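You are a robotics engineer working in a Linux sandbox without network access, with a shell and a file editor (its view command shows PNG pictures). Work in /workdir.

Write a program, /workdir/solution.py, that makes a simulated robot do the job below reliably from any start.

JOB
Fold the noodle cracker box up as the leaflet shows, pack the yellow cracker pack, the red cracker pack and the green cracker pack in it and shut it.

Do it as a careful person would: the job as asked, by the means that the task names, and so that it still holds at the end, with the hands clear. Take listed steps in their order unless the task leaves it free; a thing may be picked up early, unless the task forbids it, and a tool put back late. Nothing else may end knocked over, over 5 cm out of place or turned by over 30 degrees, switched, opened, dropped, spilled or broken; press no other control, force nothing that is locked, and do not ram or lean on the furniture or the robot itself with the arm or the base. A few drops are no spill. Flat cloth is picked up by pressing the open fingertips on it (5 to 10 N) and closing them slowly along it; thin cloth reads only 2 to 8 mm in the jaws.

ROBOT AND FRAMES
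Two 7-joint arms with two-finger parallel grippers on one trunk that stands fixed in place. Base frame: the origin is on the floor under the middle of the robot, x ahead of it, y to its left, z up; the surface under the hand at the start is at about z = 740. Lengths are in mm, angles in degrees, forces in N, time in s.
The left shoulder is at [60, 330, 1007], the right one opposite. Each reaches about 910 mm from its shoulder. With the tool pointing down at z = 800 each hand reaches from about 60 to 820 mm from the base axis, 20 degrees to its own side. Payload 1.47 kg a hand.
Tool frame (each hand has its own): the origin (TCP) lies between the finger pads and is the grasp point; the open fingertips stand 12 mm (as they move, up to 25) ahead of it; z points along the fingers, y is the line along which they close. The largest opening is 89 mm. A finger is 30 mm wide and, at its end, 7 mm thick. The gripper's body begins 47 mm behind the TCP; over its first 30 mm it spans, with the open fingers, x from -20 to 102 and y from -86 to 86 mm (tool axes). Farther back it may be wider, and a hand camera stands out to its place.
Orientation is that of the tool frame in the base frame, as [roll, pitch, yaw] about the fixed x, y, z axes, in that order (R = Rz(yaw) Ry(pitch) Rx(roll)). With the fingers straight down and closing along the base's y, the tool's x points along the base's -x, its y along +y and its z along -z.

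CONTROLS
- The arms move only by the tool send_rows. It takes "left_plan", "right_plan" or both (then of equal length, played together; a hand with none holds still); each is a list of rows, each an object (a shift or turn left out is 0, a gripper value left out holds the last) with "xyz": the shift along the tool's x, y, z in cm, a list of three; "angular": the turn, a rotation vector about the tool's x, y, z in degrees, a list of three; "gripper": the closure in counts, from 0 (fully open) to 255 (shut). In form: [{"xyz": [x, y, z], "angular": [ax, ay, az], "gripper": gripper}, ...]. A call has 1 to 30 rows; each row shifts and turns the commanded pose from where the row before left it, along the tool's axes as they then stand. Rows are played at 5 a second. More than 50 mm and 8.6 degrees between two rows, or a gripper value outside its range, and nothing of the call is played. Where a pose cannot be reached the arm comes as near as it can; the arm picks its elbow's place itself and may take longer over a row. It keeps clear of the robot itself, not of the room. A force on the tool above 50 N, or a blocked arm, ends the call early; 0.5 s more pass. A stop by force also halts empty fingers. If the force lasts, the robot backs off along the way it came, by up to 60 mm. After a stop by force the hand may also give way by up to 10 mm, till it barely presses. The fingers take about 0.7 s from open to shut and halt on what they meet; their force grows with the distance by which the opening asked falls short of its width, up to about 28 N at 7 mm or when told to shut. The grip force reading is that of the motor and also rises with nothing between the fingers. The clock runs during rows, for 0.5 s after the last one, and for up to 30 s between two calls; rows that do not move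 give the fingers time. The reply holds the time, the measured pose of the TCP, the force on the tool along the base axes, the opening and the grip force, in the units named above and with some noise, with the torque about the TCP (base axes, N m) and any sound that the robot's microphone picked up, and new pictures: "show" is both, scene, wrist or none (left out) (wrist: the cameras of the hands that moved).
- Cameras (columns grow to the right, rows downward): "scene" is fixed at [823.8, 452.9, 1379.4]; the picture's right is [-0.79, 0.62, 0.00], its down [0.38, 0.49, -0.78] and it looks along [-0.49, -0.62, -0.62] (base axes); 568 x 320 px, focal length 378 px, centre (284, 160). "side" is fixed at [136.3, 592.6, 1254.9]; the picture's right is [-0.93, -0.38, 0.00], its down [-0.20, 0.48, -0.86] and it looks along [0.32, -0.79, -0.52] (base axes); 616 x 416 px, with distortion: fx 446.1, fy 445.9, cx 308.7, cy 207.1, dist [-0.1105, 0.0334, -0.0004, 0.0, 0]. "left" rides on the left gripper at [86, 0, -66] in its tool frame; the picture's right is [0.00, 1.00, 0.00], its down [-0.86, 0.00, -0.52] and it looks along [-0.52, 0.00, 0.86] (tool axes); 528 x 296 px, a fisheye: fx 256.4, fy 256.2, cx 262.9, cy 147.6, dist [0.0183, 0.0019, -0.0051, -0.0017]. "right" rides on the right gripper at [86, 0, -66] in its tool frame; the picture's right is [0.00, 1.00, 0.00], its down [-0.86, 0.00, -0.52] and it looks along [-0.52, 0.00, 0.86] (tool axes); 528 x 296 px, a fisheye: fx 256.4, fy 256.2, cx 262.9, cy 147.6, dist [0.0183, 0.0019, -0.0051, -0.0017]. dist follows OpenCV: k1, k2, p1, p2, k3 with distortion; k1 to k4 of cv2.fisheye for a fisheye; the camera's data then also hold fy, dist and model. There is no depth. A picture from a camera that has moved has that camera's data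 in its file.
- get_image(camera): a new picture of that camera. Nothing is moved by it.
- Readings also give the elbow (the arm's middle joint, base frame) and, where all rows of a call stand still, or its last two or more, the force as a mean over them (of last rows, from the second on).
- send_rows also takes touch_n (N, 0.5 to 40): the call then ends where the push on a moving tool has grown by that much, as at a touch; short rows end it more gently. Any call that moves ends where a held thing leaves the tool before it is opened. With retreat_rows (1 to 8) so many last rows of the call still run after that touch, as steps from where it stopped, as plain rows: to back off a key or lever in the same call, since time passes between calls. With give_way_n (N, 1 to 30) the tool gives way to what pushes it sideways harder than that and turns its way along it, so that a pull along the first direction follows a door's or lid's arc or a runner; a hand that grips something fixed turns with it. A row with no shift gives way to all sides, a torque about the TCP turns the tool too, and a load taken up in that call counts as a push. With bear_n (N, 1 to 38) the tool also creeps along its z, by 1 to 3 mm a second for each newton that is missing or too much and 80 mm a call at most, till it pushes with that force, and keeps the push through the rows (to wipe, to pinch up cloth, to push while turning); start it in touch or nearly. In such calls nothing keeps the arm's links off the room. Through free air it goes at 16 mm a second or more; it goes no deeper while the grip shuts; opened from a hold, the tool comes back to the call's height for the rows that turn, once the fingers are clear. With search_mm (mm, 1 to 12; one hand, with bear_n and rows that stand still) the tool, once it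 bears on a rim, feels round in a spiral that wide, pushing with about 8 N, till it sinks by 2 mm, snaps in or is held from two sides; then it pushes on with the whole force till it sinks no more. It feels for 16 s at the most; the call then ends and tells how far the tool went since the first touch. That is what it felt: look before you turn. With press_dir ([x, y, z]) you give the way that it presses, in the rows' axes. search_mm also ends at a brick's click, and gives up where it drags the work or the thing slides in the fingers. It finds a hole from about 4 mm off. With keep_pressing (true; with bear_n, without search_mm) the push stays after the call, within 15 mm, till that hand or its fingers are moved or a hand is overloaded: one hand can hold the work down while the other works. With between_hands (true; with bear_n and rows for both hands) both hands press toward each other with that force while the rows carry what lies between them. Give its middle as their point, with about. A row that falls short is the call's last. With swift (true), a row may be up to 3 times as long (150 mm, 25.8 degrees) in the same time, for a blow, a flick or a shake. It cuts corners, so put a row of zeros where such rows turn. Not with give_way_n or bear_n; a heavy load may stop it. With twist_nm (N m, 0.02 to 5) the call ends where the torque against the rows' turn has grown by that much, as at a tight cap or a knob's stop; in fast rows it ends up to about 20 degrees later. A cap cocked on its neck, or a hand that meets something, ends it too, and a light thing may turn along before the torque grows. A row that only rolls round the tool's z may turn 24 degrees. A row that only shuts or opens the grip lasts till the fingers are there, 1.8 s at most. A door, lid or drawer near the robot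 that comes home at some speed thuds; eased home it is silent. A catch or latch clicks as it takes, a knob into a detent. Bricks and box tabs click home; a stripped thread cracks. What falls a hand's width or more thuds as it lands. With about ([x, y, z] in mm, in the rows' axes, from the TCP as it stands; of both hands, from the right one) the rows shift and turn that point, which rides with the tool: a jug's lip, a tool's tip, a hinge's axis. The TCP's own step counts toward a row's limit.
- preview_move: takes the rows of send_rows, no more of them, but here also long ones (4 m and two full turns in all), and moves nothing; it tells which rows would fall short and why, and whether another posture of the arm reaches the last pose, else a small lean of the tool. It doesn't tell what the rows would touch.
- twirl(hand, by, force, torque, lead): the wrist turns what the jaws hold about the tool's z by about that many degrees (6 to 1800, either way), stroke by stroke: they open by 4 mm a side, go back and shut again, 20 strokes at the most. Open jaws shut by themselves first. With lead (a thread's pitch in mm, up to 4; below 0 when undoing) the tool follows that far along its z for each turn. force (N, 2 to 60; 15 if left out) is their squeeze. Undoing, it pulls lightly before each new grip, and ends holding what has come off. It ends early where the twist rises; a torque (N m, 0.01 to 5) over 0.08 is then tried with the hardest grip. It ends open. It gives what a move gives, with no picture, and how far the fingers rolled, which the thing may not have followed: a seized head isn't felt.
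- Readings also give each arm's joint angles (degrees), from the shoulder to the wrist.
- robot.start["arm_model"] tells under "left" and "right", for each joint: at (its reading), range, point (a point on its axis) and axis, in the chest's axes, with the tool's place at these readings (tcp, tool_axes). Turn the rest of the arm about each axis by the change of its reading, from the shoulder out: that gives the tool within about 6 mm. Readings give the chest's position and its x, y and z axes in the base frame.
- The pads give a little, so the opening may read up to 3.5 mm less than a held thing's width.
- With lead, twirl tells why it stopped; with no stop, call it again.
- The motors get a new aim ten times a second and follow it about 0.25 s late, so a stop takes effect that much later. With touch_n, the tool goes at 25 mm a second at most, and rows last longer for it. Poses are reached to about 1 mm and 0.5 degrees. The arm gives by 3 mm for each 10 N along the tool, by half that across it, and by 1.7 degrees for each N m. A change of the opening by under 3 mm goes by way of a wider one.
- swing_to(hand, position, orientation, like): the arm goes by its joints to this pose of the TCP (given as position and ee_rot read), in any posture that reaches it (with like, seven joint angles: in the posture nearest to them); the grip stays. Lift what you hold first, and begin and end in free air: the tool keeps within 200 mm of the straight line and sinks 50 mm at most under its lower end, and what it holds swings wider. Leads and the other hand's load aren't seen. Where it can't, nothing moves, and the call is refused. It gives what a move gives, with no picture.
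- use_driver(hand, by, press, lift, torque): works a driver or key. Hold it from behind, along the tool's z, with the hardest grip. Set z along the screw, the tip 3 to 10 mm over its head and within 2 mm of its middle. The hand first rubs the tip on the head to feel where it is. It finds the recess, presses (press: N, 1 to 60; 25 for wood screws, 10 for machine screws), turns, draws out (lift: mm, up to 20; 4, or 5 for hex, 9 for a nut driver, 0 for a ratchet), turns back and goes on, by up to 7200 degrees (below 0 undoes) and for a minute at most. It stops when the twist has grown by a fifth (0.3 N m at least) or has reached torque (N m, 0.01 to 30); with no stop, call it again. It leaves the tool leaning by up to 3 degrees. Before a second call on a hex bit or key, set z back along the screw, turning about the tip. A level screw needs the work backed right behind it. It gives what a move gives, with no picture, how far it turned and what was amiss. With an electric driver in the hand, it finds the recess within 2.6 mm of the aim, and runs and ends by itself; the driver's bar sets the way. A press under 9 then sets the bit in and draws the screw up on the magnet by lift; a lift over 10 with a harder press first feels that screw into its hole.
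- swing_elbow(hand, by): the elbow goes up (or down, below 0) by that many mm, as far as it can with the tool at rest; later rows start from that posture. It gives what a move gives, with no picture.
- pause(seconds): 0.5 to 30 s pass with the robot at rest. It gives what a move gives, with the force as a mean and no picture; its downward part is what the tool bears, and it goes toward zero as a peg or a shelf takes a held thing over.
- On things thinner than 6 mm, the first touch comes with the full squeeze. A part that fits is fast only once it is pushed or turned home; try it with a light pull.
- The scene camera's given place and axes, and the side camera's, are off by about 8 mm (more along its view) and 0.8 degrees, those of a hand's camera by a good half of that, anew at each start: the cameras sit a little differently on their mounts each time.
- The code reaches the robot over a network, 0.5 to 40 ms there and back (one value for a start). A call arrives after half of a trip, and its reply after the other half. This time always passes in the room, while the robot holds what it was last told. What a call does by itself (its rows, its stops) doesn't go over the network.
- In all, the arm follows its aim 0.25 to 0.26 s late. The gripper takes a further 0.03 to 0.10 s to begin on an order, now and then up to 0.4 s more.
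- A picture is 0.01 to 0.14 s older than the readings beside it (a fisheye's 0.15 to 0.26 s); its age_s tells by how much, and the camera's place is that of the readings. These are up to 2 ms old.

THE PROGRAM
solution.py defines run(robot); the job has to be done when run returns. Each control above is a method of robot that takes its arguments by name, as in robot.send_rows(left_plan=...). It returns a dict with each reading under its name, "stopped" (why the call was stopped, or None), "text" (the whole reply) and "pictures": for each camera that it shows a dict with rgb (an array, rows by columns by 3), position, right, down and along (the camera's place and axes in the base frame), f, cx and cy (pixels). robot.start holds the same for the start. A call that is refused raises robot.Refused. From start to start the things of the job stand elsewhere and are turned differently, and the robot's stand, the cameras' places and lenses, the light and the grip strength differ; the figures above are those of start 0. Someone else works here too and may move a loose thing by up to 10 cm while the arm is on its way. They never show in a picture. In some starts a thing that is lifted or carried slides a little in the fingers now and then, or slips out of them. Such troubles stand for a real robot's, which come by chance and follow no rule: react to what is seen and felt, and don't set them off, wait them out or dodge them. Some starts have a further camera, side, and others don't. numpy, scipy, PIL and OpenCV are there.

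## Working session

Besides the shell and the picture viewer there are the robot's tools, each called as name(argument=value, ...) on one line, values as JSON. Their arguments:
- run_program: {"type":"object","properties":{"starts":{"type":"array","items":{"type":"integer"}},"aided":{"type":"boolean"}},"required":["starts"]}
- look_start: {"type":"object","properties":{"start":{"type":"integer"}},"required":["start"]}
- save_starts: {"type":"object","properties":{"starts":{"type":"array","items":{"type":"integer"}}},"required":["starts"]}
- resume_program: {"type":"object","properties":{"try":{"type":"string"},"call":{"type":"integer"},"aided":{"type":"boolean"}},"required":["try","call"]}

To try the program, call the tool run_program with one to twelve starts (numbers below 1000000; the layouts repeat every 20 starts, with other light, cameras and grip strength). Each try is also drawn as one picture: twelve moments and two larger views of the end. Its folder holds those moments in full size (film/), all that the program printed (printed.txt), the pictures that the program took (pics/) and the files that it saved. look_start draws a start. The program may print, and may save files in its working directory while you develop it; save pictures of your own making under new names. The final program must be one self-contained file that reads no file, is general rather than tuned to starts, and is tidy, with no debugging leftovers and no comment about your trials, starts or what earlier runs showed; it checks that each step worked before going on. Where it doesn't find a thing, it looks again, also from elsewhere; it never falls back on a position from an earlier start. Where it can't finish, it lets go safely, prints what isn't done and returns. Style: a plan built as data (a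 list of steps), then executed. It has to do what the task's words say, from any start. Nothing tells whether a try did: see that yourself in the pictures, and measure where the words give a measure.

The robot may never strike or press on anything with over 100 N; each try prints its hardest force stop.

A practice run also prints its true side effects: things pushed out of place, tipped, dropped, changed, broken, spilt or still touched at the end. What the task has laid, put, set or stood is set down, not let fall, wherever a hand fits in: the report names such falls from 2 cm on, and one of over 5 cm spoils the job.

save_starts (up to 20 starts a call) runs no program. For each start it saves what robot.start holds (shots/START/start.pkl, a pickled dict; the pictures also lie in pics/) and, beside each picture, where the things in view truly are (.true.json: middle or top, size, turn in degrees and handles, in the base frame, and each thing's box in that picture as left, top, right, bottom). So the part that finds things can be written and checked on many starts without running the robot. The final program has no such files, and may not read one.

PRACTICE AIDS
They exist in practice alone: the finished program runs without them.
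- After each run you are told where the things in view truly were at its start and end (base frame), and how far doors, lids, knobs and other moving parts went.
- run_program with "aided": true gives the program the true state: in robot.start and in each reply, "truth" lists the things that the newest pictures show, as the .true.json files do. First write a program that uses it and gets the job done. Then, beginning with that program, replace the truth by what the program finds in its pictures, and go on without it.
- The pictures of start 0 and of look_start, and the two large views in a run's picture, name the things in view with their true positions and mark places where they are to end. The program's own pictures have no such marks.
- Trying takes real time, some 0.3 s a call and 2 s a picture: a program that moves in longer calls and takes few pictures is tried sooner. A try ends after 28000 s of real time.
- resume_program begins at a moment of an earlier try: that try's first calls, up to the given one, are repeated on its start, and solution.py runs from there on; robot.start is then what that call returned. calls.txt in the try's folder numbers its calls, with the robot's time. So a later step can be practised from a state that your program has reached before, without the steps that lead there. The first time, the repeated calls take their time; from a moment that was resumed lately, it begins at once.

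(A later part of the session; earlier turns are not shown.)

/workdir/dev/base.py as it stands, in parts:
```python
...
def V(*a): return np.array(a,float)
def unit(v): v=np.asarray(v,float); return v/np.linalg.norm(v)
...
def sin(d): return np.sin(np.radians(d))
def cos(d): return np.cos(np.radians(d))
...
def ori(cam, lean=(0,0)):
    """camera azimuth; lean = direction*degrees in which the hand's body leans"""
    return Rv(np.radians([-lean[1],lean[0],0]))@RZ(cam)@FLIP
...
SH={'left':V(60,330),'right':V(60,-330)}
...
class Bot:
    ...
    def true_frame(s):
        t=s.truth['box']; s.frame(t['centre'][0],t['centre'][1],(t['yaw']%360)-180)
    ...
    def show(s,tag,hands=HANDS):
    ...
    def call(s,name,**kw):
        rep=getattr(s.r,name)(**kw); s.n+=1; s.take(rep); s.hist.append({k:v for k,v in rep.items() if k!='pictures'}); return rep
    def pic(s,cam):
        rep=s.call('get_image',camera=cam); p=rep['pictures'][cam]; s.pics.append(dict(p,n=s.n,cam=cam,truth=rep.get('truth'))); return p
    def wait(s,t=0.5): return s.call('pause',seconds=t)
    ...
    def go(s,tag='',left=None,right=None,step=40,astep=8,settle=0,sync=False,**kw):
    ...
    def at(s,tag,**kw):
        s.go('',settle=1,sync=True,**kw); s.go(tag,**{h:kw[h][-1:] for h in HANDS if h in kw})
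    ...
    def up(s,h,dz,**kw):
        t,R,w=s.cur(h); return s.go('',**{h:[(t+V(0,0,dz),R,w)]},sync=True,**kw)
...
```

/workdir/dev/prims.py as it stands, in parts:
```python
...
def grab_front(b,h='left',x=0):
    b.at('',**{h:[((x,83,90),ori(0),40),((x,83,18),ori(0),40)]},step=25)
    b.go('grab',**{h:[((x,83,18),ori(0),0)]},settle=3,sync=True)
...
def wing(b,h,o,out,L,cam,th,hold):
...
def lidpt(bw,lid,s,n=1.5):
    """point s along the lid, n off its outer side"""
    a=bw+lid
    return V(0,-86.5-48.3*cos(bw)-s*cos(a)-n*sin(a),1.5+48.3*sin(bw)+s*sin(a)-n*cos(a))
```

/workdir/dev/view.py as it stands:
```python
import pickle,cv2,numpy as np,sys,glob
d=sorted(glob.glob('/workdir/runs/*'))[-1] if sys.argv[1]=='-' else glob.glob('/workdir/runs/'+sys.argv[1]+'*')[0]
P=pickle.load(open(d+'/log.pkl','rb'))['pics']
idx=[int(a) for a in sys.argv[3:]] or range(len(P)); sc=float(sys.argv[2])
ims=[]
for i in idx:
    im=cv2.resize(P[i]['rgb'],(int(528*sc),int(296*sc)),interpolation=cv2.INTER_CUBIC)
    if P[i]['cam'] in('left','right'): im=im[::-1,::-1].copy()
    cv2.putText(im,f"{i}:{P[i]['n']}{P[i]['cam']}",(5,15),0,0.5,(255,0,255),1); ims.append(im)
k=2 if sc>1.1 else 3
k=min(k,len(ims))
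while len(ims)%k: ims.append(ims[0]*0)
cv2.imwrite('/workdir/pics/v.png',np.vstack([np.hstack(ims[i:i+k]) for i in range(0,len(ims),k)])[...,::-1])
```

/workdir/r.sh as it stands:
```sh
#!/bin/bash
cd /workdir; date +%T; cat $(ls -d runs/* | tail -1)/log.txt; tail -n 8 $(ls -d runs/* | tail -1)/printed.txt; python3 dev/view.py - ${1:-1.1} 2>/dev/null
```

resume_program(try="033_start1", call=340, aided=true)

```text
start 1: the program ran to its end; ended at 550 s after 40 calls; force stops 0; side effects: none; picture: runs/034_start1/film.png
truly, at the start (base frame, mm): noodle cracker box middle [388.0, -211.0, 741.0], turned -177.0 degrees; yellow cracker pack middle [407.0, 53.0, 750.0], turned 23.0 degrees; noodle cracker box inside top [388.0, -213.0, 743.0], turned -177.0 degrees; red cracker pack middle [385.0, 191.0, 750.0], turned -15.0 degrees; green cracker pack middle [566.0, 61.0, 750.0], turned -132.0 degrees; bamboo slat middle [405.0, 292.0, 756.0], turned 0.0 degrees; dowel cap middle [550.0, 330.0, 749.0], turned 90.0 degrees; bamboo slat middle [405.0, 346.0, 756.0], turned 0.0 degrees; dowel cap middle [605.0, 330.0, 749.0], turned 90.0 degrees; dowel cap middle [550.0, 385.0, 749.0], turned 90.0 degrees; bamboo slat middle [405.0, 400.0, 756.0], turned 0.0 degrees; dowel cap middle [605.0, 385.0, 749.0], turned 90.0 degrees; bamboo slat middle [405.0, 454.0, 756.0], turned 0.0 degrees; noodle cracker box front wall middle [382.0, -101.0, 741.0], turned to -0.0 degrees (shut 90.0, open 0.0); noodle cracker box left side middle [513.0, -205.0, 741.0], turned to 0.0 degrees (shut 90.0, open 0.0); noodle cracker box wall top middle [380.0, -73.0, 741.0], turned to -0.0 degrees (shut 90.0, open 0.0)
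truly, at the end (base frame, mm): noodle cracker box middle [398.0, -115.0, 742.0], turned -176.0 degrees; yellow cracker pack middle [407.0, 53.0, 750.0], turned 23.0 degrees; noodle cracker box inside top [398.0, -117.0, 743.0], turned -176.0 degrees; red cracker pack middle [385.0, 191.0, 750.0], turned -15.0 degrees; green cracker pack middle [566.0, 61.0, 750.0], turned -132.0 degrees; noodle cracker box wall top middle [393.0, -32.0, 790.0], turned to 81.0 degrees (shut 90.0, open 0.0); noodle cracker box inner wall middle [393.0, -36.0, 767.0], turned to 98.0 degrees (shut 90.0, open 0.0); noodle cracker box front wall middle [393.0, -28.0, 766.0], turned to 89.5 degrees (shut 90.0, open 0.0); noodle cracker box left side middle [499.0, -109.0, 766.0], turned to 90.6 degrees (shut 90.0, open 0.0); noodle cracker box right side middle [297.0, -121.0, 766.0], turned to 90.8 degrees (shut 90.0, open 0.0); noodle cracker box left back ear middle [478.0, -195.0, 766.0], turned to 86.6 degrees (shut 90.0, open 0.0); noodle cracker box right back ear middle [329.0, -204.0, 766.0], turned to 87.3 degrees (shut 90.0, open 0.0); noodle cracker box back wall middle [405.0, -226.0, 742.0], turned to -0.8 degrees (shut 90.0, open 0.0); bamboo slat middle [405.0, 292.0, 756.0], turned 0.0 degrees; bamboo slat middle [405.0, 346.0, 756.0], turned 0.0 degrees; noodle cracker box lid middle [411.0, -330.0, 753.0], turned to 8.4 degrees (shut 90.0, open 0.0)
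truly, parts that move: noodle cracker box front wall turns from 90 (shut) to 0 (open) degrees: -0 at the start, -0 to 90.3 on the way, 89.5 at the end; noodle cracker box left side turns from 90 (shut) to 0 (open) degrees: 0 at the start, 0 to 90.7 on the way, 90.6 at the end; noodle cracker box wall top turns from 90 (shut) to 0 (open) degrees: -0 at the start, -0 to 83 on the way, 81 at the end; noodle cracker box lid flap turns from 90 (shut) to 0 (open) degrees: 51.5 at the start, 51.5 to 172 on the way, 100.2 at the end; noodle cracker box lid turns from 90 (shut) to 0 (open) degrees: 0 at the start, 0 to 28.3 on the way, 8.4 at the end; noodle cracker box back wall turns from 90 (shut) to 0 (open) degrees: -0.1 at the start, -1.1 to 14.7 on the way, -0.8 at the end; noodle cracker box right lid wing turns from 90 (shut) to 0 (open) degrees: 85.2 at the start, 85.2 to 158.7 on the way, 93.3 at the end; noodle cracker box left lid wing turns from 90 (shut) to 0 (open) degrees: 97.1 at the start, 97 to 97.1 on the way, 97 at the end
```

```bash
cd /workdir; ./r.sh | sed -E 's/ (RS|LS|RFE|LFE|FW|WT|IW|RBE|LBE)[=?][0-9]+//g'
```

```text
08:58:09
  6  506s grab     L[-55.   82.5  18.5] F[ 0.1 -0.   0.2] w10 box[-0.1 -1.   2. ]0/0 RW=93 LW=97 FL=100
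 10  511s low      R[  24.9 -269.2    2.3] F[0.5 0.4 0.7] w70 box[-0.1 -1.   2. ]0/0 RW=93 LW=97 FL=100
 11  512s push     R[  25.8 -262.3    2.3] F[ 1.5 -3.9  1.4] w71 box[0.1 1.  2. ]0/0 RW=93 LW=97 FL=100
 12  513s push     R[  26.2 -260.8    2.4] F[ 0.8 -7.2  2.1] w72 box[0.1 2.  1. ]0/0 RW=93 LW=97 FL=100
 13  515s arc      R[  26.4 -258.    31.6] F[ 1.5 -5.5  1.2] w71 box[0.2 3.  1. ]0/0 BW=4 LID=5 RW=93 LW=97 FL=100
 14  520s arc      R[  25.3 -217.9  127.4] F[ 0.6 -2.4  0.6] w71 box[-0.1 -1.   2. ]0/0 BW=15 LID=28 RW=93 LW=97 FL=100
 16  523s on       R[ 24.6 -88.2 191.9] F[-0.4  0.5  0. ] w70 box[-0.1 -2.   2. ]0/0 BW=-1 LID=8 RW?93 LW=97 FL?100
 17  525s push     R[ 25.  -26.4 198.1] F[-0.1  0.2 -0.2] w70 box[-0.1 -2.   2. ]0/0 BW=-1 LID=8 RW?93 LW=97 FL?100
 18  525s BW       L[-54.9  82.3  18.5] F[0.1 0.  0.2] w10 R[ 25.  -26.4 198.1] F[-0.1  0.2 -0.2] w70 box[-0.1 -2.   2. ]0/0 BW=-1 LID=8 RW?93 LW=97 FL?100
 19  526s push     R[ 25.2   3.  190.8] F[ 1.3 -0.7 -1.2] w70 box[-0.1 -2.   2. ]0/0 BW=-1 LID=8 RW?93 LW=97 FL?100
 22  531s L off    L[-30.8 190.2 109.5] F[-0.9 -0.   0.2] w30 R[ 25.    2.7 190.9] F[-0.5  0.   0.5] w70 box[-0.1 -1.   2. ]0/0 BW=-1 LID?8 RW?93 LW=97 FL?100
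 23  533s lid35    R[ 25.3  21.9 174.8] F[ 0.1  0.2 -0.3] w70 box[-0.1 -1.   2. ]0/0 BW=-1 LID?8 RW?93 LW?97 FL?100
 24  534s lid45    R[ 24.8  36.1 156.9] F[-0.8 -0.5 -0.9] w70 box[-0.1 -1.   2. ]0/0 BW=-1 LID?8 RW?93 LW?97 FL?100
 25  534s   seen   L[-30.6 190.  109.6] F[-0.1 -0.8 -0.2] w30 R[ 24.8  36.1 156.9] F[-0.8 -0.5 -0.9] w70 box[-0.1 -1.   2. ]0/0 BW=-1 LID?8 RW?93 LW?97 FL?100
 26  536s lid55    R[ 25.2  47.5 135.7] F[ 0.8 -0.5 -1. ] w70 box[-0.1 -1.   2. ]0/0 BW=-1 LID?8 RW?93 LW?97 FL?100
 27  537s lid65    R[ 25.4  57.9 116.8] F[ 0.6  0.1 -1.2] w70 box[-0.1 -1.   2. ]0/0 BW=-1 LID?8 RW?93 LW?97 FL?100
 28  538s lid70    R[ 25.1  62.7 107.7] F[-0.1  0.7  0.1] w70 box[-0.1 -1.   2. ]0/0 BW=-1 LID?8 RW?93 LW?97 FL?100
 29  538s   seen   L[-30.6 190.  109.6] F[-0.6  0.2 -0.3] w30 R[ 25.1  62.7 107.7] F[-0.1  0.7  0.1] w70 box[-0.1 -1.   2. ]0/0 BW=-1 LID?8 RW?93 LW?97 FL?100
 30  539s lid75    R[25.6 66.2 96.5] F[-0.5  0.4  0.2] w70 box[-0.1 -1.   2. ]0/0 BW=-1 LID?8 RW?93 LW?97 FL?100
 31  540s lid80    R[25.5 68.7 86.1] F[-0.1  0.4 -0.8] w70 box[-0.1 -1.   2. ]0/0 BW=-1 LID?8 RW?93 LW?97 FL?100
 32  540s   seen   L[-30.6 190.  109.6] F[ 0.1 -1.  -0.8] w30 R[25.5 68.7 86.1] F[-0.1  0.4 -0.8] w70 box[-0.1 -1.   2. ]0/0 BW=-1 LID?8 RW?93 LW?97 FL?100
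 33  541s lid85    R[25.2 70.2 75.6] F[0.3 0.5 0.1] w70 box[-0.1 -1.   2. ]0/0 BW=-1 LID?8 RW?93 LW?97 FL?100
 34  542s lid90    R[25.  70.6 65.3] F[ 0.9 -0.1  0.8] w70 box[-0.1 -1.   2. ]0/0 BW=-1 LID?8 RW?93 LW?97 FL?100
 35  542s lid91    R[25.1 70.6 62.9] F[-0.6  0.3  0.1] w70 box[-0.1 -1.   2. ]0/0 BW=-1 LID?8 RW?93 LW?97 FL?100
 36  542s   seen   L[-30.6 190.  109.6] F[ 0.1  0.1 -0.3] w30 R[25.1 70.6 62.9] F[-0.6  0.3  0.1] w70 box[-0.1 -1.   2. ]0/0 BW=-1 LID?8 RW?93 LW?97 FL?100
 37  546s held     L[-30.6 190.  109.6] F[ 0.1 -0.  -0.1] w30 R[25.2 70.5 63. ] F[-0.1 -0.1  0. ] w70 box[-0.1 -1.   2. ]0/0 BW=-1 LID?8 RW?93 LW?97 FL?100
 40  550s end      L[-30.6 190.  109.6] F[-0.   0.1 -0.2] w30 R[ 25.5  71.1 122.4] F[-0.1  0.1  0. ] w70 box[-0.1 -1.   2. ]0/0 BW=-1 LID?8 RW?93 LW?97 FL?100
```

```bash
cd /workdir; cat > dev/e20.py <<'E'
def main(b):
    b.true_frame(); b.cw['left']=30; b.cw['right']=70; h='right'; x=25
    b.go('',left=[((-55,83,120),ori(0),40)],right=[((25,-150,160),ori(0),70),((25,-320,120),ori(-90,(0,-12)),0)]); b.pic('left'); b.true_frame()
    grab_front(b,x=-55)
    l=12; R=ori(-90,(0,-l)); n=V(0,cos(l),sin(l))
    E=lambda y,z:(V(x,y,z)-n*14.5,R,0)
    def Q(lid,s,bw=90): return E(*lidpt(bw,lid,s)[1:])
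    b.at('behind',right=[E(-308,60),E(-308,9)],step=25)
    b.go('push',right=[E(-290,9)],step=5)
    for y,z in ((-280,45),(-260,85),(-232,112),(-195,140),(-150,160),(-110,165),(-95,120),(-88,80)):
        b.go('push',right=[E(y,z)],step=12)
    b.pic('left'); b.wait(2); b.show('BW')
    b.go('push',right=[Q(10,80),Q(25,135)],step=15)
    b.go('',left=[((-55,83,18),ori(0),30)],settle=2); b.go('',left=[((-55,83,70),ori(0),30),((-30,190,110),ori(-90,(0,35)),30)]); b.pic('left'); b.show('L off')
    for lid,s in ((35,135),(45,130),(55,125),(65,125),(70,125),(75,125),(80,125),(85,125),(90,125),(91,125)):
        way=Q(lid,s); way[0][2]+=6*max(0,(lid-65)/25)
        b.go(f'lid{lid}',right=[way],step=10,touch_n=25); 
        if lid in (45,70,80,91): b.pic('left'); b.show('  seen')
    b.wait(3); b.show('held')
    b.up('right',60); b.wait(3); b.pic('left'); b.show('end')
E
cat dev/base.py dev/prims.py dev/e20.py > solution.py
```

```text
(no output)
```

resume_program(try="034_start1", call=380, aided=true)

```text
start 1: the program ran to its end; ended at 602 s after 40 calls; force stops 0; side effects: none; picture: runs/035_start1/film.png
truly, at the start (base frame, mm): noodle cracker box middle [388.0, -211.0, 741.0], turned -177.0 degrees; yellow cracker pack middle [407.0, 53.0, 750.0], turned 23.0 degrees; noodle cracker box inside top [388.0, -213.0, 743.0], turned -177.0 degrees; red cracker pack middle [385.0, 191.0, 750.0], turned -15.0 degrees; green cracker pack middle [566.0, 61.0, 750.0], turned -132.0 degrees; bamboo slat middle [405.0, 292.0, 756.0], turned 0.0 degrees; dowel cap middle [550.0, 330.0, 749.0], turned 90.0 degrees; bamboo slat middle [405.0, 346.0, 756.0], turned 0.0 degrees; dowel cap middle [605.0, 330.0, 749.0], turned 90.0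 degrees; dowel cap middle [550.0, 385.0, 749.0], turned 90.0 degrees; bamboo slat middle [405.0, 400.0, 756.0], turned 0.0 degrees; dowel cap middle [605.0, 385.0, 749.0], turned 90.0 degrees; bamboo slat middle [405.0, 454.0, 756.0], turned 0.0 degrees; noodle cracker box front wall middle [382.0, -101.0, 741.0], turned to -0.0 degrees (shut 90.0, open 0.0); noodle cracker box left side middle [513.0, -205.0, 741.0], turned to 0.0 degrees (shut 90.0, open 0.0); noodle cracker box wall top middle [380.0, -73.0, 741.0], turned to -0.0 degrees (shut 90.0, open 0.0)
truly, at the end (base frame, mm): noodle cracker box middle [398.0, -115.0, 741.0], turned -176.0 degrees; yellow cracker pack middle [407.0, 53.0, 750.0], turned 23.0 degrees; noodle cracker box inside top [398.0, -117.0, 743.0], turned -176.0 degrees; red cracker pack middle [385.0, 191.0, 750.0], turned -15.0 degrees; green cracker pack middle [566.0, 61.0, 750.0], turned -132.0 degrees; noodle cracker box wall top middle [393.0, -32.0, 790.0], turned to 78.9 degrees (shut 90.0, open 0.0); noodle cracker box inner wall middle [393.0, -35.0, 767.0], turned to 100.1 degrees (shut 90.0, open 0.0); noodle cracker box front wall middle [392.0, -28.0, 766.0], turned to 89.5 degrees (shut 90.0, open 0.0); noodle cracker box left side middle [499.0, -108.0, 766.0], turned to 90.4 degrees (shut 90.0, open 0.0); noodle cracker box left back ear middle [478.0, -194.0, 765.0], turned to 86.9 degrees (shut 90.0, open 0.0); noodle cracker box right side middle [297.0, -122.0, 766.0], turned to 90.8 degrees (shut 90.0, open 0.0); noodle cracker box right back ear middle [330.0, -204.0, 765.0], turned to 87.7 degrees (shut 90.0, open 0.0); noodle cracker box back wall middle [406.0, -225.0, 742.0], turned to 1.9 degrees (shut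 90.0, open 0.0); noodle cracker box left lid wing middle [504.0, -269.0, 826.0], turned to 97.2 degrees (shut 90.0, open 0.0); noodle cracker box lid middle [410.0, -290.0, 814.0], turned to 57.7 degrees (shut 90.0, open 0.0); noodle cracker box lid flap middle [412.0, -313.0, 891.0], turned to 99.7 degrees (shut 90.0, open 0.0)
truly, parts that move: noodle cracker box front wall turns from 90 (shut) to 0 (open) degrees: -0 at the start, -0 to 90.5 on the way, 89.5 at the end; noodle cracker box left side turns from 90 (shut) to 0 (open) degrees: 0 at the start, 0 to 90.7 on the way, 90.4 at the end; noodle cracker box wall top turns from 90 (shut) to 0 (open) degrees: -0 at the start, -0 to 82.9 on the way, 78.9 at the end; noodle cracker box lid turns from 90 (shut) to 0 (open) degrees: 0.2 at the start, -0 to 115.6 on the way, 57.7 at the end; noodle cracker box back wall turns from 90 (shut) to 0 (open) degrees: -0.1 at the start, -1.1 to 16.1 on the way, 1.9 at the end; noodle cracker box right lid wing turns from 90 (shut) to 0 (open) degrees: 93.3 at the start, 93.2 to 105.9 on the way, 93.3 at the end; noodle cracker box left lid wing turns from 90 (shut) to 0 (open) degrees: 97.1 at the start, 97 to 107.9 on the way, 97.2 at the end; noodle cracker box left back ear turns from 90 (shut) to 0 (open) degrees: 86.7 at the start, 86.6 to 147.6 on the way, 86.9 at the end
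```

```bash
cd /workdir; ./r.sh | sed -E 's/ (RS|LS|RFE|LFE|FW|WT|IW|RBE|LBE)[=?][0-9]+//g'
```

```text
09:01:31
  5  559s grab     L[-55.6  83.1  17.9] F[ 0.  -0.3  0.1] w10 box[-0.1 -1.   2. ]0/0 BW=-1 LID=9 RW=93 LW=97 FL=100
  7  561s behind   R[  25.5 -322.4    6. ] F[0.8 0.4 0.3] w0 box[ 0.9 -1.1  2. ]0/0 BW=-1 LID=9 RW=93 LW=97 FL=100
  8  563s push     R[  26.2 -307.1    7.2] F[ 0.4 -3.   0.8] w0 box[0.1 1.  2. ]0/0 BW=-1 LID=9 RW=93 LW=97 FL=100
  9  564s push     R[  26.1 -296.5   43.3] F[-0.4 -4.   0.6] w0 box[0.1 2.  2. ]0/0 BW=1 LID=20 RW=93 LW=97 FL=100
 10  565s push     R[  26.2 -274.6   82.7] F[ 0.5 -2.4 -0.2] w0 box[1.1 0.9 2. ]0/0 BW=7 LID=30 RW=93 LW=97 FL=100
 11  567s push     R[  26.4 -246.2  109.1] F[-0.6 -1.6  0.4] w0 box[1.1 0.9 2. ]0/0 BW=13 LID=38 RW=93 LW=97 FL=100
 12  568s push     R[  26.1 -208.8  137.3] F[-0.9 -1.3  0.1] w0 box[ 1.  -0.1  3. ]0/1 BW=14 LID=52 RW=93 LW=97 FL=100
 13  569s push     R[  25.6 -163.5  156.4] F[-0.4 -0.1 -0.3] w0 box[ 1.  -0.1  4. ]0/1 BW=16 LID=66 RW=93 LW=97 FL=100
 14  571s push     R[  25.8 -124.5  161.3] F[ 0.6 -0.9 -0.1] w0 box[ 1.  -0.1  3. ]0/1 BW=16 LID=83 RW=93 LW=97 FL=100
 15  572s push     R[  27.6 -111.3  120. ] F[ 2.3 -6.4  5.6] w0 box[1.1 1.9 1. ]0/0 BW=16 LID=92 RW=94 LW=97 FL=100
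 16  573s push     R[  26.8 -102.2   77.4] F[ 0.4 -1.7  3.2] w0 box[1.1 0.9 1. ]0/0 BW=8 LID=116 RW=106 LW=108 FL=100
 18  576s BW       L[-55.5  83.4  17.6] F[0.2 1.9 0.2] w10 R[  26.6 -102.4   77.3] F[ 0.  -1.5  2. ] w0 box[1.1 0.9 1. ]0/0 BW=8 LID=116 RW=106 LW=108 FL=100
 19  578s push     R[ 25.8 -45.1 168.8] F[-0.3 -1.1  0.1] w0 box[ 0.9 -1.1  2. ]0/0 BW?8 LID=58 RW=94 LW=97 FL=100
 22  583s L off    L[-30.2 190.6 110.9] F[ 0.4 -0.3  0.2] w30 R[ 25.9 -45.4 168.6] F[ 0.5  0.4 -0.3] w0 box[0. 0. 1.]0/0 BW=2 LID=58 RW=93 LW=97 FL=100
 23  585s lid35    R[ 26.5 -24.8 157.8] F[-0.6 -1.   0.1] w0 box[0. 0. 1.]0/0 BW=2 LID=58 RW=93 LW=97 FL=100
 24  586s lid45    R[ 26.9 -10.4 139.2] F[-0.6 -0.9  0.1] w0 box[0. 0. 1.]0/0 BW=2 LID=58 RW?93 LW=97 FL=100
 25  586s   seen   L[-30.3 190.6 110.9] F[-0.4 -1.2 -0.2] w30 R[ 26.9 -10.4 139.2] F[-0.6 -0.9  0.1] w0 box[0. 0. 1.]0/0 BW=2 LID=58 RW?93 LW=97 FL=100
 26  588s lid55    R[ 26.1   0.4 119.2] F[ 0.2 -0.8  0.4] w0 box[0. 0. 1.]0/0 BW=2 LID=58 RW?93 LW=97 FL=100
 27  589s lid65    R[ 26.1  11.5 100.8] F[ 0.7 -0.   0. ] w0 box[0. 0. 1.]0/0 BW=2 LID=58 RW?93 LW=97 FL=100
 28  590s lid70    R[26.  15.6 91.6] F[ 0.4  0.4 -0.9] w0 box[0. 0. 1.]0/0 BW=2 LID=58 RW=93 LW=97 FL?100
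 29  590s   seen   L[-30.2 190.7 110.8] F[ 0.2 -0.  -0.1] w30 R[26.  15.6 91.6] F[ 0.4  0.4 -0.9] w0 box[0. 0. 1.]0/0 BW=2 LID=58 RW=93 LW=97 FL?100
 30  591s lid75    R[25.8 18.3 82.5] F[-0.2 -0.3 -0.2] w0 box[0. 0. 1.]0/0 BW=2 LID=58 RW=93 LW=97 FL?100
 31  592s lid80    R[26.1 21.4 72.5] F[ 0.  -0.8 -0.4] w0 box[0. 0. 1.]0/0 BW=2 LID=58 RW=93 LW=97 FL?100
 32  592s   seen   L[-30.2 190.6 110.9] F[-0.7 -1.1 -0.7] w30 R[26.1 21.4 72.5] F[ 0.  -0.8 -0.4] w0 box[0. 0. 1.]0/0 BW=2 LID=58 RW=93 LW=97 FL?100
 33  592s lid85    R[26.4 22.8 63.2] F[ 0.3  0.7 -0.2] w0 box[0. 0. 1.]0/0 BW=2 LID=58 RW=93 LW=97 FL?100
 34  594s lid90    R[26.3 23.7 53.3] F[-0.3  0.2  0.3] w0 box[0. 0. 1.]0/0 BW=2 LID=58 RW=93 LW=97 FL?100
 35  594s lid91    R[26.6 23.9 51.7] F[-0.5  0.1 -0.4] w0 box[0. 0. 1.]0/0 BW=2 LID=58 RW=93 LW=97 FL?100
 36  594s   seen   L[-30.2 190.7 110.8] F[0.2 0.6 0.6] w30 R[26.6 23.9 51.7] F[-0.5  0.1 -0.4] w0 box[0. 0. 1.]0/0 BW=2 LID=58 RW=93 LW=97 FL?100
 37  598s held     L[-30.2 190.7 110.9] F[ 0.   0.  -0.2] w30 R[26.5 23.8 51.7] F[-0.   0.1 -0. ] w0 box[0. 0. 1.]0/0 BW=2 LID=58 RW=93 LW=97 FL?100
 40  602s end      L[-30.2 190.6 110.9] F[ 0. -0.  0.] w30 R[ 25.9  24.3 111.8] F[-0.1  0.   0. ] w0 box[0. 0. 1.]0/0 BW=2 LID=58 RW?93 LW=97 FL=100
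```

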